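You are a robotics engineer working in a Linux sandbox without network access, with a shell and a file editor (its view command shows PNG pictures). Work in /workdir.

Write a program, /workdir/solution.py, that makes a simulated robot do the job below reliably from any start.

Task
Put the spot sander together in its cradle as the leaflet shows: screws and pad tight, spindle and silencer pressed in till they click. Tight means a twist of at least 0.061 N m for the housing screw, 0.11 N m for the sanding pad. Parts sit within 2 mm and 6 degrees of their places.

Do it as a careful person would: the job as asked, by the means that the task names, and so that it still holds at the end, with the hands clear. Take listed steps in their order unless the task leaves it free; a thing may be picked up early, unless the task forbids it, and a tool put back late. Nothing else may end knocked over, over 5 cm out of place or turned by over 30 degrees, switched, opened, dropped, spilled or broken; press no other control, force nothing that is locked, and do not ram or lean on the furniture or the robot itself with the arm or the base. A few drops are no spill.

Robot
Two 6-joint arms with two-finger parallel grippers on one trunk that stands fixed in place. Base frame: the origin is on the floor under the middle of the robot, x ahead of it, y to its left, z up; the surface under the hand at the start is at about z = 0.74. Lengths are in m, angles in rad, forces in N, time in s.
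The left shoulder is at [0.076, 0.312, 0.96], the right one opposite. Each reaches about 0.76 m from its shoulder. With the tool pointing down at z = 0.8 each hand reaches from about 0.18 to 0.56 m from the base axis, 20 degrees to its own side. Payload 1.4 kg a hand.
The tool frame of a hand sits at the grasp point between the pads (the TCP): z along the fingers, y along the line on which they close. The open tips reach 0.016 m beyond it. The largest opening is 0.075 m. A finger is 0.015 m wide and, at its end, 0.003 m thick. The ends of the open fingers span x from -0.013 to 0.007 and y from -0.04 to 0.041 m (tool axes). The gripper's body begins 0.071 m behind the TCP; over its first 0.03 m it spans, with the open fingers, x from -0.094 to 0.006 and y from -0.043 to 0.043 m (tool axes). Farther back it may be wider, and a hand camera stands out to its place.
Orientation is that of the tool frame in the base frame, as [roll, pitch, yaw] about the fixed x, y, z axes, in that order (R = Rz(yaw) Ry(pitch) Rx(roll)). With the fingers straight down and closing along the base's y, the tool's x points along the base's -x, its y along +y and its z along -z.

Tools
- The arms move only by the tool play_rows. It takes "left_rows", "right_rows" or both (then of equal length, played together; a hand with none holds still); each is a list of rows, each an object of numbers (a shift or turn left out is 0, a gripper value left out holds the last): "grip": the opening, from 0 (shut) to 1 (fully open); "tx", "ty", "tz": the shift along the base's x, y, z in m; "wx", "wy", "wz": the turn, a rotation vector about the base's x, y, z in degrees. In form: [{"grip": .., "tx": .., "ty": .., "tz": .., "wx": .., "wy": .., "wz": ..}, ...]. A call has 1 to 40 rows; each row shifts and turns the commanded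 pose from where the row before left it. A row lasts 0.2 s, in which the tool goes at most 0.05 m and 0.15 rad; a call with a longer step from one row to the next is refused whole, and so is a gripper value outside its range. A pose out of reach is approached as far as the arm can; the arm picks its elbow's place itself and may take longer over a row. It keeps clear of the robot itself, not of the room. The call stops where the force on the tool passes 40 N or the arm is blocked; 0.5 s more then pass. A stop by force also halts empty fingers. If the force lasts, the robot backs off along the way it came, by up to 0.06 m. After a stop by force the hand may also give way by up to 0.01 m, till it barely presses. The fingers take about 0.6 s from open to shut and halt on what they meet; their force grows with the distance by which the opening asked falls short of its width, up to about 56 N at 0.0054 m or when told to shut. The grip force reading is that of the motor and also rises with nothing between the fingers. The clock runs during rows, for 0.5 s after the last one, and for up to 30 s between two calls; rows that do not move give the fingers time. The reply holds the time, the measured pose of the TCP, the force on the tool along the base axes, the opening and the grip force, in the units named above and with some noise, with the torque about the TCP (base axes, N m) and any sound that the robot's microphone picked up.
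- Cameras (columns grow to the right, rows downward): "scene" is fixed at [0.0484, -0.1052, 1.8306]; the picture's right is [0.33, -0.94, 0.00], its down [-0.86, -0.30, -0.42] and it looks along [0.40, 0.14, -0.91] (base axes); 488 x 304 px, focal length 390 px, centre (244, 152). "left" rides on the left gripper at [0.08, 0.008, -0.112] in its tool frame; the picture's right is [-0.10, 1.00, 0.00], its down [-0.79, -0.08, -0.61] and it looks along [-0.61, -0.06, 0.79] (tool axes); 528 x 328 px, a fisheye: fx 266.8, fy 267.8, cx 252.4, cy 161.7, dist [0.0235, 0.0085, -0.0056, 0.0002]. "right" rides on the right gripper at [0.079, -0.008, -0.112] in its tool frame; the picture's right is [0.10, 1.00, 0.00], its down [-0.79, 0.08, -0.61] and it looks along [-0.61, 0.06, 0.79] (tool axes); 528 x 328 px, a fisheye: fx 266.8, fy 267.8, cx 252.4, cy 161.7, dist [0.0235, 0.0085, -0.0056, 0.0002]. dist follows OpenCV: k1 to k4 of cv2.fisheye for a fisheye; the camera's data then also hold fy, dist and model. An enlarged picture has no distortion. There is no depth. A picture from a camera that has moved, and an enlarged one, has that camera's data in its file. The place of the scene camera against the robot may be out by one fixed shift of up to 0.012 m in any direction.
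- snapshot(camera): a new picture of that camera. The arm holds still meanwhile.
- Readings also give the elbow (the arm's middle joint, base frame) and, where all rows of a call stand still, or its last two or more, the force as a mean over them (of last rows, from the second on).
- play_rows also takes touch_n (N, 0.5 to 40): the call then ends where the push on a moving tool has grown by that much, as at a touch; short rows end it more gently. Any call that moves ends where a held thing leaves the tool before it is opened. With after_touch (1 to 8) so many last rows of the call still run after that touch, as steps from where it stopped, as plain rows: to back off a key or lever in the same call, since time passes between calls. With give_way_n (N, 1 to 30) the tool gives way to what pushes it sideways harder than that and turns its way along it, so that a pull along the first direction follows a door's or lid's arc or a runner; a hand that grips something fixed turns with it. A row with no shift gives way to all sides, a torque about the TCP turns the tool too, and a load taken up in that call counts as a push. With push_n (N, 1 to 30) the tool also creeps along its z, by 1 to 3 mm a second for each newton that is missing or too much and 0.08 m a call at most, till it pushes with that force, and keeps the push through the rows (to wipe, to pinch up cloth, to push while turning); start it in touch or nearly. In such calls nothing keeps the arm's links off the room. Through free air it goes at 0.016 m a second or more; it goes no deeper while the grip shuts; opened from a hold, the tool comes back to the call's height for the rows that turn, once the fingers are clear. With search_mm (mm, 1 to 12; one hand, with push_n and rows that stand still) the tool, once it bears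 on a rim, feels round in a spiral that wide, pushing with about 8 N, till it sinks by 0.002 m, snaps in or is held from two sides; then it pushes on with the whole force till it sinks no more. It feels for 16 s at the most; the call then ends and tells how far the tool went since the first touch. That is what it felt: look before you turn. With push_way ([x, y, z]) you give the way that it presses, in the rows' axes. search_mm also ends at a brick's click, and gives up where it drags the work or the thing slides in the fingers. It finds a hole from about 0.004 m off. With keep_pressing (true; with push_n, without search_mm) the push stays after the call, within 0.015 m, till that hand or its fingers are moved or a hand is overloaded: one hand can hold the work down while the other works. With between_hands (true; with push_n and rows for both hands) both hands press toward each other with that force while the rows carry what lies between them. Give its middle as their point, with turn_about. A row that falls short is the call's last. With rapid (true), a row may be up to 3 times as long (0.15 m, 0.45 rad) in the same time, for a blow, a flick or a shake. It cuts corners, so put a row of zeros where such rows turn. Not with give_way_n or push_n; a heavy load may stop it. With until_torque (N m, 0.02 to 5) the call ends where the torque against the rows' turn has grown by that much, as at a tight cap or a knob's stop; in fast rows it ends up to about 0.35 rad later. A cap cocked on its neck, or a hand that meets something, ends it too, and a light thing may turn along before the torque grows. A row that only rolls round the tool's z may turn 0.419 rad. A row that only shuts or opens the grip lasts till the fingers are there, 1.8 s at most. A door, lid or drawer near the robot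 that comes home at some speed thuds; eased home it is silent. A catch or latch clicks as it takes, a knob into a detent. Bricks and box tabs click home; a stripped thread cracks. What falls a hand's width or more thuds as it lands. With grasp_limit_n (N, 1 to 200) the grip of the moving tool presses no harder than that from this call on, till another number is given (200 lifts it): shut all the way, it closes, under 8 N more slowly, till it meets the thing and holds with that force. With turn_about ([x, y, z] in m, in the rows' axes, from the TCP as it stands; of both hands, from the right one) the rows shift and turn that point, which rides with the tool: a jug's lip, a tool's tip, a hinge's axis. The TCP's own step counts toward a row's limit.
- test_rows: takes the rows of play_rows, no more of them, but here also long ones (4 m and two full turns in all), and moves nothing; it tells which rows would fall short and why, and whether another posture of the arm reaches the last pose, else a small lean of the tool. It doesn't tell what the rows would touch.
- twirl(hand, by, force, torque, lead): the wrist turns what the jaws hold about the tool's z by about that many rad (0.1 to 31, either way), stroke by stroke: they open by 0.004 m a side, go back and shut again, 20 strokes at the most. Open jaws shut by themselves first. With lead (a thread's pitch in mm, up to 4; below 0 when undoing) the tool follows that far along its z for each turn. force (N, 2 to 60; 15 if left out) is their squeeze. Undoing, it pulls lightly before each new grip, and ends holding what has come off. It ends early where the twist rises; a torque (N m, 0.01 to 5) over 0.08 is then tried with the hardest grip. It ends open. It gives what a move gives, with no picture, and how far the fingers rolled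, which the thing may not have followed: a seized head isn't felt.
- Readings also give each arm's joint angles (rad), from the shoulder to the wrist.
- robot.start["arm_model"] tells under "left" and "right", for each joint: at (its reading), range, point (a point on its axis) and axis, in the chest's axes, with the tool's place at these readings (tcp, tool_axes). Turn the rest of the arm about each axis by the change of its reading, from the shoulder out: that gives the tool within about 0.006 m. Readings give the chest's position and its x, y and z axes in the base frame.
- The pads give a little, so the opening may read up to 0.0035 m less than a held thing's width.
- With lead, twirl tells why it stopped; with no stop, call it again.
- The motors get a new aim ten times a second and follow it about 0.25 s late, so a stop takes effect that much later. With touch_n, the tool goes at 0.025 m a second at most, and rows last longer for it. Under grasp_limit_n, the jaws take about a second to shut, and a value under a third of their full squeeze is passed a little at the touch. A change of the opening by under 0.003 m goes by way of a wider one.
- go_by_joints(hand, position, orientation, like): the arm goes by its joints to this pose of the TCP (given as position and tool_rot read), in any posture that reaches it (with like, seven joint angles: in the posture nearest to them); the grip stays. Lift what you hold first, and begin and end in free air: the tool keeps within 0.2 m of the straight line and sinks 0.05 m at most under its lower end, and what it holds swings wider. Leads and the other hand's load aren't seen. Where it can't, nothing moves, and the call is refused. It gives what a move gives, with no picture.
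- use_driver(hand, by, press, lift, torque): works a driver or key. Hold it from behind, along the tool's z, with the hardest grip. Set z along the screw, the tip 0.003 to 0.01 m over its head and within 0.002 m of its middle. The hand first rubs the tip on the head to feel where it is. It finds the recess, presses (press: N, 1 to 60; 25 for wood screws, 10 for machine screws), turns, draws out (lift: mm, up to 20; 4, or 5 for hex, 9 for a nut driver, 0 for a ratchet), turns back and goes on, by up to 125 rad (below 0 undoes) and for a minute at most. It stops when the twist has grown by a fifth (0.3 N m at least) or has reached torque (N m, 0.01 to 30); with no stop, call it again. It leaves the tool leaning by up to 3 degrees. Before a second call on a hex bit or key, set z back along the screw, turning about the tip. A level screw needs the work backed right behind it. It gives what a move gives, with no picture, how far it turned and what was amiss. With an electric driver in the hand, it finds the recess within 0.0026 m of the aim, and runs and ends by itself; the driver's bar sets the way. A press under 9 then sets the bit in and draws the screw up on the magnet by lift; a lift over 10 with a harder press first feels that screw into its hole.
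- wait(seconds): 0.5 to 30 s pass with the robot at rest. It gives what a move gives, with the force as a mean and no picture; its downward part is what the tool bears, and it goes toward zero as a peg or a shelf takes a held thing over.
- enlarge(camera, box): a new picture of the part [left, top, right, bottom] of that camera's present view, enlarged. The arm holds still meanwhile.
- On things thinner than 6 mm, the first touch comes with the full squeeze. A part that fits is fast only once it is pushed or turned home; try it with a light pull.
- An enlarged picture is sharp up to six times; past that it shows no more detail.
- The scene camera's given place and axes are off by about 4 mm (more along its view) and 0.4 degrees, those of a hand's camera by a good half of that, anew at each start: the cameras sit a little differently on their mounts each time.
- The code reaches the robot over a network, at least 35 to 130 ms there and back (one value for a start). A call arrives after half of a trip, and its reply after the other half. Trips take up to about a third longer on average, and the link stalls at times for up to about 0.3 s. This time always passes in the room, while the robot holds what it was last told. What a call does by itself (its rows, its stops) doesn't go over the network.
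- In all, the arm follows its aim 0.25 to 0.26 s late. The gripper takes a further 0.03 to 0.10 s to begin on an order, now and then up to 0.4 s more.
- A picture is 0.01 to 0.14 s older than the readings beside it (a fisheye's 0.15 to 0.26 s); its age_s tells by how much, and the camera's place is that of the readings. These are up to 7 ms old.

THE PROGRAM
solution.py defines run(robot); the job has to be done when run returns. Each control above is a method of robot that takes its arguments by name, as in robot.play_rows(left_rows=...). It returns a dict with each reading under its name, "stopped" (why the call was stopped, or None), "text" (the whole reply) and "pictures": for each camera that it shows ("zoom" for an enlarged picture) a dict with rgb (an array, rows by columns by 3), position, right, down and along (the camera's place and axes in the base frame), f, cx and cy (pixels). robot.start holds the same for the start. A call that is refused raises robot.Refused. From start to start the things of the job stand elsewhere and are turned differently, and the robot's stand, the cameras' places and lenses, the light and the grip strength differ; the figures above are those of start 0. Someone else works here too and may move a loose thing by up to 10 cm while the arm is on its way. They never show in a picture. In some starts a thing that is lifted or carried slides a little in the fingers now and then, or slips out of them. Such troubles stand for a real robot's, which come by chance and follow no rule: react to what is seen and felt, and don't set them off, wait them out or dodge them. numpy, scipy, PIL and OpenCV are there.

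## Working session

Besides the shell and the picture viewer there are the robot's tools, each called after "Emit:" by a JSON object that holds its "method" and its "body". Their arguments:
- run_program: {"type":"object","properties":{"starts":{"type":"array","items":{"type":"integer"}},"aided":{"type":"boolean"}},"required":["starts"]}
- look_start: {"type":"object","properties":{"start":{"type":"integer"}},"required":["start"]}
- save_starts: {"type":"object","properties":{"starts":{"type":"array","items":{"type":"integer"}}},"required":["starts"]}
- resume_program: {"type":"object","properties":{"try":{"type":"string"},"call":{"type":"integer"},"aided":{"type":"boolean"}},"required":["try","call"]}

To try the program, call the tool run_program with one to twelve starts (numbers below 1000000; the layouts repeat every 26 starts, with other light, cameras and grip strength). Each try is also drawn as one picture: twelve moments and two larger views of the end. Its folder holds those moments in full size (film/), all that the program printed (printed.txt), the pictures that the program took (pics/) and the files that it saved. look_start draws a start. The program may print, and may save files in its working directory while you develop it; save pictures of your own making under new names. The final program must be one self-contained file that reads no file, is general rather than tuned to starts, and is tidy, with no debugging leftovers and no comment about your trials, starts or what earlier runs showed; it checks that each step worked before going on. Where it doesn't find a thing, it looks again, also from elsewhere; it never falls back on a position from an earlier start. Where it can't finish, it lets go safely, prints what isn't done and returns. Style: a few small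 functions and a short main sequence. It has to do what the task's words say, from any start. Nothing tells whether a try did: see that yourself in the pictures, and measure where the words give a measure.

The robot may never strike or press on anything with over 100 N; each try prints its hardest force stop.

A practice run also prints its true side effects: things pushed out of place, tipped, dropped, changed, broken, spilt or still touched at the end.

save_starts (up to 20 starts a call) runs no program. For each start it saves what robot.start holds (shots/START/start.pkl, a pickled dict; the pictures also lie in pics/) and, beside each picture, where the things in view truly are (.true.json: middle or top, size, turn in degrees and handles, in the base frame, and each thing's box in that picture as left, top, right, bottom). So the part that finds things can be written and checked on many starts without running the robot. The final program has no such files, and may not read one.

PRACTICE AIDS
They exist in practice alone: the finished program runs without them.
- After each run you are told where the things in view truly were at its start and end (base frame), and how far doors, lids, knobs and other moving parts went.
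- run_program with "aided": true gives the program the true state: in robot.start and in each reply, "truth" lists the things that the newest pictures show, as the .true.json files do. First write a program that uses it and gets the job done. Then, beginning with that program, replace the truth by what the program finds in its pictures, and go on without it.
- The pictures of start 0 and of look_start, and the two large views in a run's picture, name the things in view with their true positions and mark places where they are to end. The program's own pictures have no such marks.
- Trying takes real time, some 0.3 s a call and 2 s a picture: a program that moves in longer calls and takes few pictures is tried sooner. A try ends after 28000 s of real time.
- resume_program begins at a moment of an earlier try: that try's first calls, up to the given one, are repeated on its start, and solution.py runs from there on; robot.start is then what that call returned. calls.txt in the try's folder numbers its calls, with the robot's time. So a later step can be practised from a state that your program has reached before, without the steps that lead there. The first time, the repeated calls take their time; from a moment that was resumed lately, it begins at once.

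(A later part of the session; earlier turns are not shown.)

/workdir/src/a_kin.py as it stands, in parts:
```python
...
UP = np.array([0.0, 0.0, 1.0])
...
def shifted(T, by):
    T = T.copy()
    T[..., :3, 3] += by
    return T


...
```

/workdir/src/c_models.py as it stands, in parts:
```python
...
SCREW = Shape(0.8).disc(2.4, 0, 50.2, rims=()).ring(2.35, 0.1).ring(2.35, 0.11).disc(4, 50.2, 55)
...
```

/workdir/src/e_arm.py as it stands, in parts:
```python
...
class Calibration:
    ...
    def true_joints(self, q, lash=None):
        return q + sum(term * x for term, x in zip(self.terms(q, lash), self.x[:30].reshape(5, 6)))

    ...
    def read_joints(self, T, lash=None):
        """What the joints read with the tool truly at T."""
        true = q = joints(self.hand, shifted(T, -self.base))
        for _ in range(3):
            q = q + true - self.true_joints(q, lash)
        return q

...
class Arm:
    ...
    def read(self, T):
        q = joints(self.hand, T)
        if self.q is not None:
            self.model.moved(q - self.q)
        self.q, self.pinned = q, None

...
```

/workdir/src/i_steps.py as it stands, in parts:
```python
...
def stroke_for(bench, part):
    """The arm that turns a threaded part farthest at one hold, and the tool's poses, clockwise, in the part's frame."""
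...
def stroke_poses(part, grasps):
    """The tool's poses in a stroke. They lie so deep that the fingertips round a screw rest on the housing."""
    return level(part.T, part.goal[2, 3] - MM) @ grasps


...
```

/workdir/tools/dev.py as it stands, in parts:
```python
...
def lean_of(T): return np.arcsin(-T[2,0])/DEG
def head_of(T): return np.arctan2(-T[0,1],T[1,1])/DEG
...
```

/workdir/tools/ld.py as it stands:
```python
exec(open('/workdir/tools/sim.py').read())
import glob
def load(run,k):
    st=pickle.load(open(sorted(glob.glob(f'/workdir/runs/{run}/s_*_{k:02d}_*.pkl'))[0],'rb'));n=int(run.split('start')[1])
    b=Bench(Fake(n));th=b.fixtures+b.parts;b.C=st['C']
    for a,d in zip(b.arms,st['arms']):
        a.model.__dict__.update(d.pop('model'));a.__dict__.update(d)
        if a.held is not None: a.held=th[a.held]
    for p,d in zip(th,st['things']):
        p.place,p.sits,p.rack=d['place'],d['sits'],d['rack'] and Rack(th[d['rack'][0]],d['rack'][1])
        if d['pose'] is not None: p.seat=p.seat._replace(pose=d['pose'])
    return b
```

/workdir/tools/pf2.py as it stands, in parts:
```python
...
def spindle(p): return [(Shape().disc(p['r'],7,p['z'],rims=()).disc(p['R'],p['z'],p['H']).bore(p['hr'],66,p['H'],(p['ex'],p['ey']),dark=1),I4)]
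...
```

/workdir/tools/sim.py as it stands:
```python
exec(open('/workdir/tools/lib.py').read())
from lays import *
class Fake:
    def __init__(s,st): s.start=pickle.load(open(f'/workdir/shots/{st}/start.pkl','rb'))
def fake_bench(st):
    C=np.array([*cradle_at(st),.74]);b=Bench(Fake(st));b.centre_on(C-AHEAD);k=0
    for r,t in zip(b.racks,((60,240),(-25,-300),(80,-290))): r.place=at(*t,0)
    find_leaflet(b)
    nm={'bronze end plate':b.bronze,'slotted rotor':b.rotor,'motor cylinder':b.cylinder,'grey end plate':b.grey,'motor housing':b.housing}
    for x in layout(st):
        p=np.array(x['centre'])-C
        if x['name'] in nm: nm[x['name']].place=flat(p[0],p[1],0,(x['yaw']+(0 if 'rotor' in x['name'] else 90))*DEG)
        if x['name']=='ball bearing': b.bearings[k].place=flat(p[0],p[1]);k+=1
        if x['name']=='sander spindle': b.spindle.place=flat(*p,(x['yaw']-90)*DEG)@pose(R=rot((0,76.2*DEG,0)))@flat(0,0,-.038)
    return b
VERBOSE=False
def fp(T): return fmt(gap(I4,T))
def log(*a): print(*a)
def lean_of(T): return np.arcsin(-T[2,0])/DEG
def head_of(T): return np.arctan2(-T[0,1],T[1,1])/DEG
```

```bash
cd /workdir && cat > /tmp/a.py <<'E'
exec(open('/workdir/tools/ld.py').read())
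for st in (17,0,1,3,6,13):
    b=load(f'024_start{st}',21)
    for p in [b.pad]+(b.screws if st in(17,6) else []):
        if p.shape is SCREW: b.pad.sits=None;b.spindle.sits=None;b.silencer.sits=None;b.spindle.place=None;b.pad.place=None;b.silencer.place=None
        arm,g=stroke_for(b,p);P=stroke_poses(p,g);q=arm.model.read_joints(P);qt=arm.model.true_joints(q)
        print(st,p.name,arm.hand,len(P)*4,round(lean_of(P[0])),'head',round(head_of(P[0])),round(head_of(P[-1])),'q3 read',q[[0,len(q)//2,-1],2],'true',qt[[0,len(q)//2,-1],2],'up26',arm.model.read_joints(shifted(P[0],.026*UP))[2].round(2),'q6',q[[0,-1],5],'q4',q[:,3].max().round(2))
E
python3 /tmp/a.py; grep -B3 -A3 'fingers miss the screw' runs/024_start17/log.txt | grep -v 'see \|TRUE' | cut -c1-130 | head -14; awk '/===== 16/{p=1} /===== 17/{p=0} p' runs/024_start17/log.txt | grep 'onto\|stroke' | cut -c1-100 | head -14
```

```text
17 pad left 140 30 head 35 -101 q3 read [0.68 1.33 0.72] true [0.66 1.3  0.7 ] up26 0.45 q6 [-1.28  1.21] q4 1.2
17 screw left 132 30 head 11 -117 q3 read [1.35 1.48 0.67] true [1.33 1.45 0.65] up26 1.3 q6 [-0.75  1.6 ] q4 1.3
17 screw right 168 30 head 119 -45 q3 read [0.78 1.53 0.86] true [0.77 1.51 0.84] up26 0.67 q6 [-1.56  1.49] q4 1.25
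17 screw left 68 24 head -1 -65 q3 read [0.71 0.86 0.72] true [0.69 0.84 0.7 ] up26 0.57 q6 [-0.58  0.52] q4 0.91
0 pad left 136 36 head 33 -99 q3 read [0.77 1.42 0.73] true [0.8  1.45 0.75] up26 0.63 q6 [-1.2   1.23] q4 1.19
1 pad right 152 36 head 103 -45 q3 read [0.68 1.52 0.67] true [0.68 1.52 0.67] up26 0.5 q6 [-1.38  1.4 ] q4 1.33
3 pad left 144 36 head 36 -104 q3 read [0.8  1.53 0.75] true [0.77 1.49 0.72] up26 0.66 q6 [-1.26  1.35] q4 1.17
6 pad right 156 24 head 101 -51 q3 read [0.71 1.23 0.72] true [0.71 1.24 0.73] up26 0.53 q6 [-1.39  1.35] q4 1.39
6 screw left 92 36 head 5 -83 q3 read [0.78 1.14 0.66] true [0.75 1.1  0.63] up26 0.68 q6 [-0.73  0.77] q4 0.97
6 screw right 168 30 head 109 -55 q3 read [1.09 1.7  1.18] true [1.1  1.71 1.18] up26 1.03 q6 [-1.61  1.46] q4 1.21
6 screw right 56 18 head 17 -35 q3 read [0.9  0.83 0.67] true [0.9  0.83 0.67] up26 0.81 q6 [0.06 0.97] q4 1.24
13 pad left 128 36 head 31 -93 q3 read [0.67 1.37 0.75] true [0.66 1.36 0.74] up26 0.46 q6 [-1.13  1.11] q4 1.21
655    result 0.88 40 [-0.0 0.1 3.1 -0.8 -0.1 0.0]
660    onto 28 [2.6 -3.4 5.9 -1.0 -0.9 -0.1] w 0.0 height 3.1
660 TROUBLE the fingers miss the screw
663    resync [-14.3 18.8 2.6 4.4 3.7 -4.7]
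--
740    resync [-3.2 5.6 16.6 1.3 0.8 -0.1]
743    result 0.78 32 [-0.0 0.1 -0.5 -0.7 -0.2 0.0]
748    onto 28 [0.6 -2.5 7.1 -1.0 -0.7 -0.0] w 0.0 height -0.5
748 TROUBLE the fingers miss the screw
752    result 0.92 39 [0.0 0.0 -0.8 -0.4 0.2 0.0]
621    onto 28 [1.6 0.3 5.8 0.0 -0.7 -0.1] w 7.0 height 5.1
622    stroke 128 miss [10.8   4.68  9.92] z 14.2 w 0.0 
628    onto 28 [0.7 -0.1 5.7 -0.0 -0.6 -0.1] w 7.0 height 4.0
629    stroke 128 miss [ 4.24 -0.01  3.91] z 5.5 w 7.0 
630    stroke 128 miss [8.96 7.63 7.82] z 11.6 w 0.0 
640    onto 28 [2.9 -3.9 5.9 -0.8 -1.7 0.3] w 0.0 height 3.1
650    onto 28 [2.2 -2.9 4.8 -0.7 -0.7 -0.1] w 0.0 height 4.0
660    onto 28 [2.6 -3.4 5.9 -1.0 -0.9 -0.1] w 0.0 height 3.1
682    onto 28 [0.5 -0.2 6.8 0.0 -0.4 -0.1] w 7.0 height 4.3
683    stroke 128 miss [7.53 5.87 8.47] z 11.3 w 0.0 
691    onto 28 [0.2 1.5 4.8 0.5 -0.5 -0.1] w 7.0 height 4.4
692    stroke 128 miss [ 2.84 -0.83  3.77] z 4.7 w 7.0 
693    stroke 128 miss [3.73 0.06 3.62] z 5.0 w 7.0 
694    stroke 128 miss [3.38 0.17 3.82] z 5.0 w 7.0 
```

```bash
cd /workdir && awk '/===== 19/{p=1} p&&$1<1345' runs/024_start7/log.txt | grep -v 'TRUE\|better\| miss out' | cut -c1-150 | head -40; awk '/===== 19/{p=1} p&&$1<1345' runs/024_start7/log.txt | grep ' miss out' | head -5 | cut -c1-120;  for s in 0 3 6; do awk '/===== 19/{p=1} /===== 20/{p=0} p' runs/024_start$s/log.txt | grep 'down\|home\|clicked\|result\|seat ease' | cut -c1-100; done
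```

```text
1246 ===== 19 fitting the spindle
1246 ##### spindle right ease -0.83 direct False lean 60.0
1247    resync [-5.2 5.7 1.8 0.1 -0.1 -1.0]
1251    located [0.1 1.7 -0.2 -0.1 -0.1 1.3]
1256    width 39.1 in hand err [0.2 -0.0 -1.0]
1258    held [0.81] [1.3 -0.2 0.2 0.2 0.3 0.1]
1263 ##### spindle left ease 0.32 direct True lean 42.0
1266    located [-2.0 2.3 0.1 -0.0 0.0 -2.7]
1268    width 38.4 in hand err [0.0 0.0 -0.2]
1270    held [0.68] [-0.6 -0.5 -2.6 -0.0 0.0 0.4]
1270    seat ease 0.24 heading -24.0 lean 42.12
1271   ! left hand out of reach, approached as far as the arm can: row 12 (row 12: joint 4 at its end (1 is at the shoulder); short by 0.03 m and 0.0 
1271    resync [273.4 -39.9 -31.7 -77.0 -31.1 72.6]
1272   ! left hand out of reach, approached as far as the arm can: row 1 (row 1: joint 4 at its end (1 is at the shoulder); short by 0.01 m and 0.052 
1280    down 0 out -1.33 across 0.10 in by 0.8 [0.3  0.47 0.43]
1282    down 1 out -3.48 across 0.47 in by 3.9 [0.78 0.82 0.33]
1295    down 0 out -2.19 across 0.03 in by 2.3 [ 0.66  0.55 -0.22]
1300    down 0 out -3.11 across 0.29 in by 4.0 [0.47 0.31 0.18]
1305    down 0 out -1.93 across 0.04 in by 2.1 [ 0.31  0.35 -0.1 ]
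1314    down 0 out 0.05 across -0.76 in by 0.1 [ 0.41  0.71 -0.15]
1316    down 1 out -2.75 across 0.28 in by 3.6 [ 0.7   0.85 -0.3 ]
1323    down 0 out -1.99 across 0.72 in by 2.4 [ 0.26  0.45 -0.03]
1330    down 0 out -1.81 across -0.69 in by 2.1 [-0.13  0.41  0.18]
1337    down 0 out -1.76 across 0.73 in by 2.4 [ 0.34  0.54 -0.27]
1338 TROUBLE the spindle does not go in
1340    resync [0.0 1.8 1.1 0.5 -0.1 -0.3]
1276    miss out 1.58 across -0.54 z -0.2 [ 0.11 -0.41  0.84] False [-4.  7.  4. -4. -3. -2.]
1278    miss out -0.23 across -0.22 z -0.4 [-0.04  0.08  0.35] False [ -7.   5.  11. -16.   7.  -9.]
1285    miss out 0.81 across -0.73 z 1.1 [ 0.03 -0.15  0.48] True [ -3.   6.   8. -12.   5.  -7.]
1287    miss out 0.11 across -0.46 z -1.1 [ 0.14 -0.23  0.09] True [ -3.   6.   6. -11.   3. -12.]
1289    miss out 0.38 across -0.73 z -0.0 [ 0.06  0.1  -0.06] True [ -3.   8.   6. -12.   2. -12.]
665    seat ease 0.25 heading -31.62 lean 41.91
679    down 0 out -1.23 across -0.12 in by 3.4 [-0.2   0.45 -0.22]
681    home 3.0 out -1.66 across -0.10 height 0.9 [-0.21  0.49  0.04]
684    clicked True [-0.9 1.9 0.3 0.1 0.4 -0.3]
688    result 0.69 161 [0.1 -0.0 0.3 -0.2 -0.8 -0.0]
708    seat ease 0.25 heading 36.22 lean 41.65
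726    down 0 out -0.33 across 0.02 in by 5.6 [-0.26  0.33 -0.15]
728    home 3.0 out -1.61 across -0.08 height 1.1 [-0.61  0.54 -0.33]
731    clicked True [0.4 -0.6 0.6 -0.2 0.4 -0.6]
735    result 0.64 162 [0.0 -0.0 0.6 0.4 -0.8 0.0]
786    seat ease 0.23 heading -40.45 lean 42.5
796    down 0 out -0.65 across -0.28 in by 3.2 [0.56 0.21 0.16]
798    home 3.0 out -0.70 across 0.12 height 1.6 [ 0.56 -0.04  0.24]
801    clicked True [-0.5 1.7 -0.0 0.4 0.4 0.0]
805    result 0.68 161 [0.1 0.1 0.3 -0.1 -0.3 0.0]
```

```bash
cd /workdir && for s in 0 1 3 5 6 7 11 13 16 17 18; do echo -n "$s: "; awk '/=====/{k=$3} / home /{c[k]++} /#####/{g[k]++} END{for(i=1;i<=21;i++) if(c[i]>1||g[i]>1) printf "%s:h%s,g%s ", i,c[i],g[i]; print ""}' runs/024_start$s/log.txt; done; grep -h -A1 ' home 6.0' runs/024_*/log.txt | cut -c1-100 | head -12; echo; for s in 0 1 3 5 6 7 11 13 16 17 18; do awk '/=====/{k=$3} / result /{r[k]=$3; l[k]=$0} END{for(i=1;i<=22;i++) printf "%s ", (r[i]?r[i]:"-"); print ""}' runs/024_start$s/log.txt; done; grep -h 'saved' runs/024_start0/log.txt | awk '{printf "%s:%d ", $4, $NF-p; p=$NF}'; grep -h ERRORS runs/024_start{5,17,7}/log.txt | cut -c1-250
```

```text
0: 2:h1,g2 4:h1,g2 12:h1,g2 19:h1,g2 
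1: 4:h1,g2 10:h1,g2 19:h1,g2 
3: 3:h,g3 4:h2,g1 9:h1,g2 10:h2,g2 11:h,g2 19:h1,g2 
5: 2:h1,g3 12:h1,g2 16:h,g5 18:h,g2 19:h1,g4 
6: 2:h1,g2 4:h1,g2 11:h,g2 19:h1,g3 
7: 11:h,g2 12:h1,g2 13:h5,g1 16:h,g5 17:h,g25 19:h,g6 
11: 4:h1,g2 11:h,g2 19:h1,g2 
13: 4:h1,g3 10:h1,g2 19:h1,g2 
16: 3:h,g2 7:h2,g1 10:h2,g1 15:h3,g1 19:h,g5 
17: 10:h1,g2 11:h1,g3 12:h1,g2 16:h,g4 19:h1,g3 
18: 1:h,g2 2:h1,g2 10:h1,g2 18:h,g2 19:h1,g3 
518    home 6.0 out 0.22 across -0.05 height 18.5 [-0.02 -0.3  -0.87]
522    result 0.96 63 [-0.0 -0.0 4.6 0.1 -0.0 -0.0]
--
421    home 6.0 out -10.22 across 1.43 height 34.7 [ 1.41  2.48 -0.89]
424    home 6.0 out -8.83 across 1.65 height 31.6 [ 1.73  2.15 -1.  ]
427    home 9.0 out -6.81 across 1.47 height 28.2 [1.24 1.86 0.68]

0.87 0.93 0.91 0.95 0.71 0.62 0.7 0.54 0.69 0.87 0.77 0.9 0.91 0.92 0.92 0.9 0.94 0.94 0.69 0.9 0.96 0.95 
0.86 0.92 0.93 0.89 0.69 0.7 0.58 0.63 0.82 0.9 0.78 0.89 0.92 0.96 0.92 0.9 0.93 0.89 0.69 0.9 0.93 0.95 
0.86 0.9 0.87 0.87 0.78 0.59 0.85 0.59 0.66 0.88 0.75 0.87 0.93 0.95 0.93 0.88 0.92 0.96 0.64 0.89 0.91 0.97 
0.8 0.81 0.81 0.75 0.8 0.54 0.6 0.6 0.53 0.77 0.75 0.81 0.75 0.91 0.91 0.82 0.89 0.89 0.64 0.84 0.95 0.93 
0.88 0.92 0.9 0.9 0.7 0.73 0.6 0.51 0.65 0.9 0.82 0.9 0.92 0.9 0.92 0.85 0.95 0.93 0.68 0.88 0.97 0.98 
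0.84 0.88 0.83 0.81 0.53 0.5 0.76 0.66 0.53 0.84 0.76 0.81 0.88 - 0.87 0.91 - 0.87 - - - - 
0.85 0.9 0.89 0.85 0.73 0.61 0.67 0.55 0.6 0.81 0.76 0.87 0.91 0.9 0.92 0.86 0.89 0.92 0.65 0.88 0.95 0.96 
0.81 0.85 0.81 0.84 0.92 0.68 0.59 0.62 0.59 0.81 0.73 0.85 0.88 0.93 0.87 0.88 0.91 0.91 0.65 0.88 0.94 0.96 
0.89 0.92 0.86 0.87 0.62 0.93 0.6 0.55 0.67 0.91 0.77 0.88 0.91 0.95 0.96 0.87 0.94 0.96 - - - - 
0.87 0.92 0.88 0.91 0.75 0.57 0.6 0.47 0.58 0.88 0.76 0.89 0.92 0.93 0.95 0.89 0.94 0.92 0.68 0.82 0.93 0.97 
0.82 0.86 0.83 0.77 0.66 0.6 0.89 0.68 0.67 0.87 0.77 0.89 0.89 0.9 0.91 0.84 0.9 0.88 0.67 0.89 0.96 0.93 
0:81 1:29 2:33 3:38 4:47 5:25 6:39 7:43 8:33 9:34 10:38 11:27 12:56 13:39 14:31 15:28 16:160 17:150 18:255 19:83 20:29 21:25 22:101 46 ERRORS first -1,-1,0 | bronz -1,-0,-0 | rotor 0,1,-0 | cylin -0,-0,2 | grey  0,1,2 | secon 0,1,0 | housi -0,0,0 | spind -0,-0,-5 | vaneR -0,0,0 | screR 0,0,-0 | pad R -0,0,-0
42 ERRORS first 1,3,0 | bronz 1,2,-0 | rotor 1,3,-1 | cylin 1,3,1 | grey  1,4,-1 | secon 1,3,0 | housi -3,2,-0 | spind -4,2,19 | vaneR 1,-0,0 | screR -1,1,0 | pad R -1,0,0
42 ERRORS first -0,-1,0 | bronz 0,-0,-0 | rotor 0,1,-1 | cylin -1,2,-2 | grey  0,2,-1 | secon -1,-1,0 | housi 1,0,0 | spind -0,1,4 | vaneR 0,-0,-0 | screR 0,0,-0 | pad R -1,0,0
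```

```bash
cd /workdir; ls; ls src tools; wc -l src/*
```

```text
old
pics
runs
shots
solution.py
src
start0
tools
v
src:
a_kin.py
b_shape.py
c_models.py
d_vision.py
e_arm.py
f_plan.py
g_bench.py
h_hands.py
i_steps.py
j_survey.py
k_main.py

tools:
an1.py
an10.py
an11.py
an12.py
an13.py
an14.py
an15.py
an16.py
an17.py
an18.py
an19.py
an2.py
an20.py
an3.py
an4.py
an5.py
an6.py
an7.py
an8.py
an9.py
bp.py
cr.py
crop.py
dev.py
downs.py
e2.py
e3.py
e4.py
ed.py
ex.py
fake.py
ff.py
ff2.py
kin0.py
lay.py
lay2.py
lays.py
ld.py
lib.py
mk.sh
mont.py
pf.py
pf2.py
pf3.py
pf4.py
sim.py
t1.py
t2.py
t3.py
t4.py
t5.py
t6.py
v1.py
x1.py
x2.py
x3.py
x4.py
x5.py
x6.py
x7.py
x8.py
x9.py
   140 src/a_kin.py
   139 src/b_shape.py
   147 src/c_models.py
   216 src/d_vision.py
   296 src/e_arm.py
   174 src/f_plan.py
   214 src/g_bench.py
   335 src/h_hands.py
   138 src/i_steps.py
   152 src/j_survey.py
   120 src/k_main.py
  2071 total
```

```bash
cd /workdir; cat src/a_kin.py src/e_arm.py
```

```text
from collections import namedtuple
from contextlib import suppress
from functools import partial

import numpy as np
import cv2
from scipy.linalg import block_diag
from scipy.spatial import ConvexHull
from scipy.spatial.transform import Rotation

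MM = 0.001
DEG = np.pi / 180
TABLE = 0.74
UP = np.array([0.0, 0.0, 1.0])


# ---------------------------------------------------------------- poses

def pose(p=(0, 0, 0), R=np.eye(3)):
    T = np.eye(4)
    T[:3, :3], T[:3, 3] = R, p
    return T


def rot(v):
    return cv2.Rodrigues(np.asarray(v, float))[0]


def rotvec(R):
    return Rotation.from_matrix(R[:3, :3]).as_rotvec()


def flat(x=0.0, y=0.0, z=0.0, yaw=0.0):
    return pose((x, y, z), rot((0, 0, yaw)))


def inv(T):
    return pose(-T[:3, :3].T @ T[:3, 3], T[:3, :3].T)


def carry(T, points):
    """Points in the frame of a pose, or of each of many poses, as points in the outer frame."""
    return np.asarray(points) @ T[..., :3, :3].swapaxes(-1, -2) + (T[:3, 3] if T.ndim == 2 else T[..., None, :3, 3])


def shifted(T, by):
    T = T.copy()
    T[..., :3, 3] += by
    return T


def nudged(T, d):
    """T shifted by d[:3] and turned about its own origin by d[3:]."""
    return pose(T[:3, 3] + d[:3], rot(d[3:]) @ T[:3, :3])


def turned(T, about, angle):
    """T turned about the upright through a point."""
    return flat(*about[:2], yaw=angle) @ flat(*-about[:2]) @ T


def gap(A, B):
    """The nudge that takes A to B."""
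    return np.r_[B[:3, 3] - A[:3, 3], rotvec(B[:3, :3] @ A[:3, :3].T)]


def yaw_of(T):
    return np.arctan2(T[1, 0] - T[0, 1], T[0, 0] + T[1, 1])


def wrap(a, period=2 * np.pi):
    return (a + period / 2) % period - period / 2


def unit(v):
    return v / np.maximum(np.linalg.norm(v, axis=-1, keepdims=True), 1e-12)


def tool(p, heading, lean):
    """Fingers down and closing level, their tips leant forward toward the heading."""
    return pose(p, rot((0, 0, heading)) @ rot((0, np.pi - lean, 0)))


# ---------------------------------------------------------------- the arm's linkage

SHOULDER = {'left': np.array([0.06, 0.3, 0.96]), 'right': np.array([0.06, -0.3, 0.96])}
UPPER, FORE, FORE_BEND, WRIST = 0.264, np.hypot(0.245, 0.06), np.arctan2(0.06, 0.245), 0.074
TCP_FROM_WRIST = np.array([0.044, 0.0, 0.1663])
LOW = np.array([-2.5, -1.535, 0.52, -1.535, -1.535, -2.059])
HIGH = np.array([2.5, 2.059, 3.054, 1.535, 1.535, 2.059])


def linkage(hand, q):
    """Tool pose, and a point and the axis of each joint."""
    R = rot((0, 0, q[0]))
    across = R[:, 1]
    shoulder = SHOULDER[hand] + 0.02 * R[:, 0]
    elbow = shoulder + R @ [UPPER * np.sin(q[1]), 0, UPPER * np.cos(q[1])]
    slope = q[1] + q[2] - np.pi / 2
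    fore = elbow + R @ [FORE * np.cos(slope - FORE_BEND), 0, -FORE * np.sin(slope - FORE_BEND)]
    R = R @ rot((0, slope + q[3], 0))
    wrist, swing = fore + WRIST * R[:, 0], R[:, 2]
    R = R @ rot((0, 0, q[4])) @ rot((0, np.pi / 2, 0)) @ rot((0, 0, q[5]))
    points = np.array([SHOULDER[hand], shoulder, elbow, fore, wrist, wrist])
    axes = np.array([UP, across, across, across, swing, R[:, 2]])
    return pose(wrist + R @ TCP_FROM_WRIST, R), points, axes


def forward(hand, q):
    return linkage(hand, q)[0]


def joints(hand, T):
    """Joint angles for tool poses; out of reach, the elbow's angle comes out under its range."""
    R = T[..., :3, :3]
    w = np.moveaxis(T[..., :3, 3] - R @ TCP_FROM_WRIST - SHOULDER[hand], -1, 0)
    turn = np.arctan2(w[1], w[0])
    c, s = np.cos(turn)[..., None], np.sin(turn)[..., None]
    ahead, aside = c * R[..., 0, :] + s * R[..., 1, :], c * R[..., 1, :] - s * R[..., 0, :]
    pitch, swing = np.arctan2(-R[..., 2, 2], ahead[..., 2]), np.arcsin(np.clip(aside[..., 2], -1, 1))
    out, up = np.hypot(w[0], w[1]) - 0.02 - WRIST * np.cos(pitch), w[2] + WRIST * np.sin(pitch)
    cos = (out ** 2 + up ** 2 - UPPER ** 2 - FORE ** 2) / (2 * UPPER * FORE)
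    bend = np.where(cos <= 1, np.arccos(np.clip(cos, -1, 1)), 1 - cos)
    lift = np.arctan2(out, up) - np.arctan2(FORE * np.sin(bend), UPPER + FORE * np.cos(bend))
    elbow = bend + FORE_BEND
    return np.stack([turn, lift, elbow, pitch + np.pi / 2 - lift - elbow, swing, np.arctan2(aside[..., 0], aside[..., 1])], -1)


def levers(q):
    """About how far out from each joint the weight beyond it hangs."""
    slope = q[..., 1] + q[..., 2] - np.pi / 2
    wrist = 0.12 * np.cos(slope + q[..., 3])
    elbow = wrist + FORE * np.cos(slope - FORE_BEND)
    none = 0 * wrist
    return np.stack([none, elbow + UPPER * np.sin(q[..., 1]), elbow, wrist, 0.05 * np.sin(q[..., 4]), none], -1)


def slack(q):
    """How far the nearest joint is from its end; negative out of reach."""
    return np.minimum(q - LOW, HIGH - q).min(-1)


# ---------------------------------------------------------------- an arm and where its hand truly is

class Trouble(Exception):
    """A step did not work."""


class Calibration:
    """A Kalman filter for the errors of an arm's readings.

    Its state: for each joint an offset, a passing error, a gain, a sag and a backlash; then the place of
    the base in the bench frame and a turn of the camera on its mount.
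    """
    PASSING = np.array([1.5, 1.5, 2.5, 4, 2.5, 4]) * 1e-3
    USUAL = np.array([0, 0.9, 1.5, 0.6, 0, 0])
    BACKLASH = np.array([2.9, 1.5, 1.8, 2, 2, 2.4]) * 1e-3
    FRICTION = np.array([3.5, 6, 4, 3, 2, 3]) * 1e-3

    def __init__(self, hand, base):
        self.hand, self.lash, self.drag = hand, np.zeros(6), np.zeros(6)
        self.x = np.r_[np.zeros(12), np.zeros(12), -self.BACKLASH, base, np.zeros(3)]
        self.P = np.diag(np.r_[[0.05] * 6, self.PASSING, [0.012] * 6, 0, [0.05] * 4, 0, [0.0007] * 6,
                               0.008, 0.008, 0.004, [0.004] * 3] ** 2)

    @property
    def base(self):
        return self.x[30:33]

    def terms(self, q, lash):
        return np.ones(6), np.ones(6), q - self.USUAL, levers(q), self.lash if lash is None else lash

    def true_joints(self, q, lash=None):
        return q + sum(term * x for term, x in zip(self.terms(q, lash), self.x[:30].reshape(5, 6)))

    def true_pose(self, q):
        return shifted(forward(self.hand, self.true_joints(q)), self.base)

    def read_joints(self, T, lash=None):
        """What the joints read with the tool truly at T."""
        true = q = joints(self.hand, shifted(T, -self.base))
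        for _ in range(3):
            q = q + true - self.true_joints(q, lash)
        return q

    def follow(self, change):
        """Takes a change of the joints' aims through their friction and their backlash."""
        pull = self.drag + change
        self.drag = np.clip(pull, -self.FRICTION, self.FRICTION)
        self.lash = np.clip(self.lash + (pull - self.drag) / self.BACKLASH, -1, 1)

    def moved(self, change):
        keep = np.ones(len(self.x))
        keep[6:12] = np.exp(-np.linalg.norm(change) / 0.4 - 0.02)
        self.x, self.P = self.x * keep, self.P * np.outer(keep, keep)
        self.P[6:12, 6:12] += np.diag((1 - keep[6:12] ** 2) * self.PASSING ** 2)

    def effect(self, q, camera, p):
        """How each state shifts and turns what the camera places at p."""
        _, points, axes = linkage(self.hand, self.true_joints(q))
        about_joints = np.vstack([np.cross(axes, p - points - self.base).T, axes.T])
        about_camera = np.vstack([np.cross(camera[:3, :3].T, p - camera[:3, 3]).T, camera[:3, :3]])
        return np.hstack([*(about_joints * term for term in self.terms(q, None)), np.eye(6, 3), about_camera])

    def correct(self, q, camera, seen, known, cov):
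        """Learns from a fit of a thing whose pose is known to cov, and returns the thing's likeliest pose."""
        H = self.effect(q, camera, seen.T[:3, 3])
        miss = gap(seen.T, known)
        rough = doubt(*(0.1 + 0.06 * np.linalg.norm(miss.reshape(2, 3), axis=1) / (MM, DEG)))
        weight = np.linalg.inv(H @ self.P @ H.T + 2 * seen.cov + rough + cov)
        gain = self.P @ H.T @ weight
        self.x, self.P = self.x + gain @ miss, self.P - gain @ H @ self.P
        return nudged(known, -cov @ weight @ miss)


def fisheye_pixel(picture, d):
    off_axis = np.hypot(d[0], d[1])
    a = np.arctan2(off_axis, d[2])
    r = a * np.polyval([*picture['dist'][::-1], 1], a * a) / max(off_axis, 1e-9)
    return np.array([picture['cx'] + picture['f'] * r * d[0], picture['cy'] + picture['fy'] * r * d[1]])


class Arm:
    """An arm. It comes to every exact place from above and with each joint from the same side, so that
    friction and backlash always leave about the same lead between a joint's aim and its reading."""
    SIDES = np.array([-1, 1, 1, -1, -1, -1])
    ASIDE = np.array([14, 12, 14, 4, 11, 13]) * 1e-3
    LEAD = SIDES * np.array([3.5, 6.5, 3.5, 4, 3, 2.5]) * 1e-3
    MOST = np.array([14, 25, 45, 30, 22, 20]) * 1e-3
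    STIFFNESS = np.array([80, 80, 80, 10, 10, 10])

    def __init__(self, robot, hand, base):
        self.robot, self.hand, self.model = robot, hand, Calibration(hand, base)
        self.q, self.held, self.in_hand, self.clicked = None, None, None, False
        self.lead, self.unsure = self.LEAD, False
        self.take(robot.start)
        self.aim = forward(hand, self.q)
        picture = robot.start['pictures'][hand]
        self.lens = self.mount = inv(self.aim) @ camera_pose(picture)
        self.optics = {k: picture[k] for k in ('f', 'fy', 'cx', 'cy', 'dist')} | {'size': np.array(picture['rgb'].shape[1::-1])}

    def read(self, T):
        q = joints(self.hand, T)
        if self.q is not None:
            self.model.moved(q - self.q)
        self.q, self.pinned = q, None

    def take(self, reply):
        h = self.hand
        self.read(pose(reply[h + '_position'], Rotation.from_euler('xyz', reply[h + '_tool_rot']).as_matrix()))
        self.width = reply[h + '_grip_width']
        self.clicked |= any(line.startswith('heard') and ('snap' in line or 'click' in line) for line in reply.get('text', '').splitlines())

    @property
    def T(self):
        return self.pinned if self.pinned is not None else self.model.true_pose(self.q)

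    @property
    def camera(self):
        return self.T @ self.lens @ pose(R=rot(self.model.x[33:]))

    def slack(self, T):
        q = self.model.read_joints(T)
        return np.minimum(slack(q), slack(self.model.true_joints(q)))

    def bearing(self, p):
        """The direction in which the arm reaches out to p."""
        out = p - self.model.base - SHOULDER[self.hand]
        return np.arctan2(out[1], out[0])

    def play(self, aims, width=None, **options):
        """Plays a row for each commanded pose, with one width or one each; returns why the call was stopped, if it was."""
        steps = list(zip(aims, np.broadcast_to(width, len(aims))))
        while steps:
            rows, played = [], [self.aim]
            for aim, width in steps[:40]:
                d = gap(played[-1], aim)
                shift, turn = d[:3].round(4), (d[3:] / DEG).round(1)
                played.append(nudged(played[-1], np.r_[shift, turn * DEG]))
                rows.append(dict(zip(('tx', 'ty', 'tz', 'wx', 'wy', 'wz'), np.r_[shift, turn].tolist())))
                if width is not None:
                    rows[-1]['grip'] = float(np.clip(width / WIDEST, 0, 1))
            try:
                reply = self.robot.play_rows(**{self.hand + '_rows': rows}, **options)
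            except self.robot.Refused as refusal:
                raise Trouble(f'the {self.hand} arm refused a move: {refusal}')
            for change in np.diff(joints(self.hand, np.array(played)), axis=0):
                self.model.follow(change)
            self.take(reply)
            stopped = str(reply['stopped'] or '')
            self.aim, steps = (forward(self.hand, self.q), []) if stopped else (played[-1], steps[40:])
            self.unsure |= bool(stopped) or 'out of reach' in reply['text']
        if self.held and ('left the tool' in stopped or self.width < self.held.hold.width / 2):
            part, self.held = self.held, None
            raise Trouble(f'the {part.name} slipped out of the fingers')
        return stopped

    def grip(self, width, **options):
        return self.play([self.aim], width, **options)

    def find_aim(self):
        """After a stop it is unsure what pose the robot aims at; a drop in free air shows it."""
        self.unsure = False
        self.move(self.drop(self.T), 0.02)
        self.aim = forward(self.hand, self.aim_for(self.T))

    def lead_by(self, change):
        extra = self.lead + change - self.LEAD
        self.lead = self.LEAD + extra / max(np.abs(extra / self.MOST).max(), 1)

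    def strain(self, q, force):
        """How far the joints' aims must lead for the fingertips to bear on something with that force."""
        T, points, axes = linkage(self.hand, self.model.true_joints(q))
        return np.cross(axes, carry(T, [0, 0, 0.013]) - points) @ force / self.STIFFNESS

    def aim_for(self, T):
        q = self.model.read_joints(T, self.SIDES)
        return q + self.lead + self.strain(q, UP * (self.held.weight if self.held else 0))

    def aims_along(self, poses):
        """Joint aims that lead the tool along these poses, whichever way each joint then turns."""
        sides = np.tanh(np.gradient(self.model.read_joints(poses), axis=0) / 0.004)
        return self.model.read_joints(poses, sides) + self.lead + (sides - self.SIDES) * self.model.FRICTION

    def rows(self, aims, step=0.04, turn=0.14):
        return [T for a, b in zip(aims, aims[1:]) for T in sweep(self.hand, a, b, step, turn)]

    def move(self, aims, step=0.04, **options):
        """Goes through these joint aims, in rows at most a step long."""
        return self.play(self.rows([joints(self.hand, self.aim), *aims], step), **options)

    def go(self, *poses, **options):
        return self.move([self.aim_for(T) for T in (*poses, poses[-1])], **options)

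    def rise(self, by, step=0.012):
        self.go(self.T, *climb(self, self.T, self.T[2, 3] + by), step=step)

    def press(self, q, force):
        """Bears down with that force at the place where these joint aims would hold the tool."""
        return self.move([q + self.strain(q, -force * UP)] * 2, 0.005)

    def wiggle(self, size):
        """Circles with the wrist about the present aim, outward and in again."""
        q, turns = joints(self.hand, self.aim), np.arange(1, 24) * np.pi / 4
        self.move([q + size * np.sin(a / 6) ** 0.5 * np.array([0, 0, 0, np.cos(a), np.sin(a), np.sin(a / 1.5)]) for a in turns] + [q])

    def shove(self, by, step):
        """Moves the present aim so that a free tool would shift by that much."""
        self.move([joints(self.hand, self.aim) + self.aim_for(shifted(self.T, by)) - self.aim_for(self.T)] * 2, step)

    def drop(self, T, high=0.01, fine=False):
        """Joint aims that come down to T from that much higher. In a fine drop the shoulder does not turn."""
        aims = [self.aim_for(shifted(T, up * UP)) for up in (high, 6.6 * MM, 3.3 * MM, 0, 0)]
        return [aims[0] - self.SIDES * self.ASIDE * (np.arange(6) >= fine)] * 2 + aims

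    def change_for(self, T, fine=False):
        """The change of the joints that takes the tool to T; a fine one leaves the shoulder's turn to the wrist."""
        change = self.model.read_joints(T) - self.model.read_joints(self.T)
        if not fine:
            return change
        _, points, axes = linkage(self.hand, self.q)
        tip = carry(forward(self.hand, self.q) @ self.in_hand, [0, 0, 0])
        J = np.vstack([np.cross(axes, tip - points).T / (0.1 * MM), axes.T / (0.5 * DEG)])
        return np.r_[0, np.linalg.lstsq(J[:, 1:], J @ change, rcond=None)[0]]

    def settle(self, T, high, within=1.5 * MM, tries=5):
        """Drops to T until the readings agree; tells whether they roughly do."""
        for k in range(tries):
            aims = self.drop(T, high)
            self.move(aims[2:3] * (k > 0) + aims, 0.02)
            miss = gap(self.T, T)
            self.lead_by(self.change_for(T) * (0.5 if k else 0.6))
            off = max(np.hypot(*miss[:2]), abs(miss[2]))
            if off < within * (1 + k / 5):
                break
        return off < 4 * MM

    def body(self):
        """The hand's shapes, each with its pose."""
        return [(shape, self.T @ at) for shape, at in fingers(self.width) + [(PALM, np.eye(4))]]

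    def limbs(self):
        """The whole arm as obstacles to the other."""
        _, points, _ = linkage(self.hand, self.model.true_joints(self.q))
        line = [a + (b - a) * k for a, b in ((points[2], points[3]), (points[3], points[4])) for k in (0, 0.25, 0.5, 0.75)]
        return self.body() + [(CAMERA, self.T)] + [(LINK, pose(p + self.model.base)) for p in line]

    def look(self, p, radius):
        """An enlarged picture of the ball of that radius around p."""
        d = carry(inv(self.camera), p)
        return self.enlarge(fisheye_pixel(self.optics, d), np.clip(self.optics['f'] * radius / np.linalg.norm(d), 30, 160))

    def enlarge(self, middle, half):
        middle = np.clip(middle, half, self.optics['size'] - half)
        picture = self.robot.enlarge(camera=self.hand, box=np.r_[middle - half, middle + half].tolist())['pictures']['zoom']
        self.read(camera_pose(picture) @ inv(self.mount))
        view = View(picture, self.camera)
        view.blockers = [(shape, T, 1.2 * MM) for shape, T in self.body()]
        return view

    def learn(self, view, seen, known, cov=np.zeros((6, 6))):
        """Corrects the arm's errors, and the view's pose, by a fit in that view."""
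        before, self.pinned = self.camera, None
        T = self.model.correct(self.q, view.T, seen, known, cov)
        view.shift(self.camera @ inv(before))
        return T

    def pin(self, view, T):
        """Takes the view's exact pose, and with it the tool's until the arm moves."""
        change = T @ inv(view.T)
        self.pinned = change @ self.T
        view.shift(change)

    def find_fingers(self):
        """Places the camera against the open fingers."""
        view = self.look(carry(self.T, [0, 0, -0.003]), 0.058)
        view.T, view.blockers, group = self.mount, [], fingers(self.width)
        found = search(view, group, np.eye(4), doubt(5, 0.2), 0.009)
        if found.match > 0.6:
            self.lens = inv(found.T) @ self.mount
        return found.match > 0.6


WIDEST = 0.075


def sweep(hand, a, b, step, turn=0.14):
    """Tool poses along the straight way between two sets of joint angles, at most a step and a turn apart."""
    count = 1
    while True:
        poses = [forward(hand, a + (b - a) * k / count) for k in range(count + 1)]
        gaps = np.array([gap(A, B) for A, B in zip(poses, poses[1:])])
        most = max(np.linalg.norm(gaps[:, :3], axis=1).max() / step, np.linalg.norm(gaps[:, 3:], axis=1).max() / turn)
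        if most <= 1:
            return poses[1:]
        count = int(count * most) + 1
```

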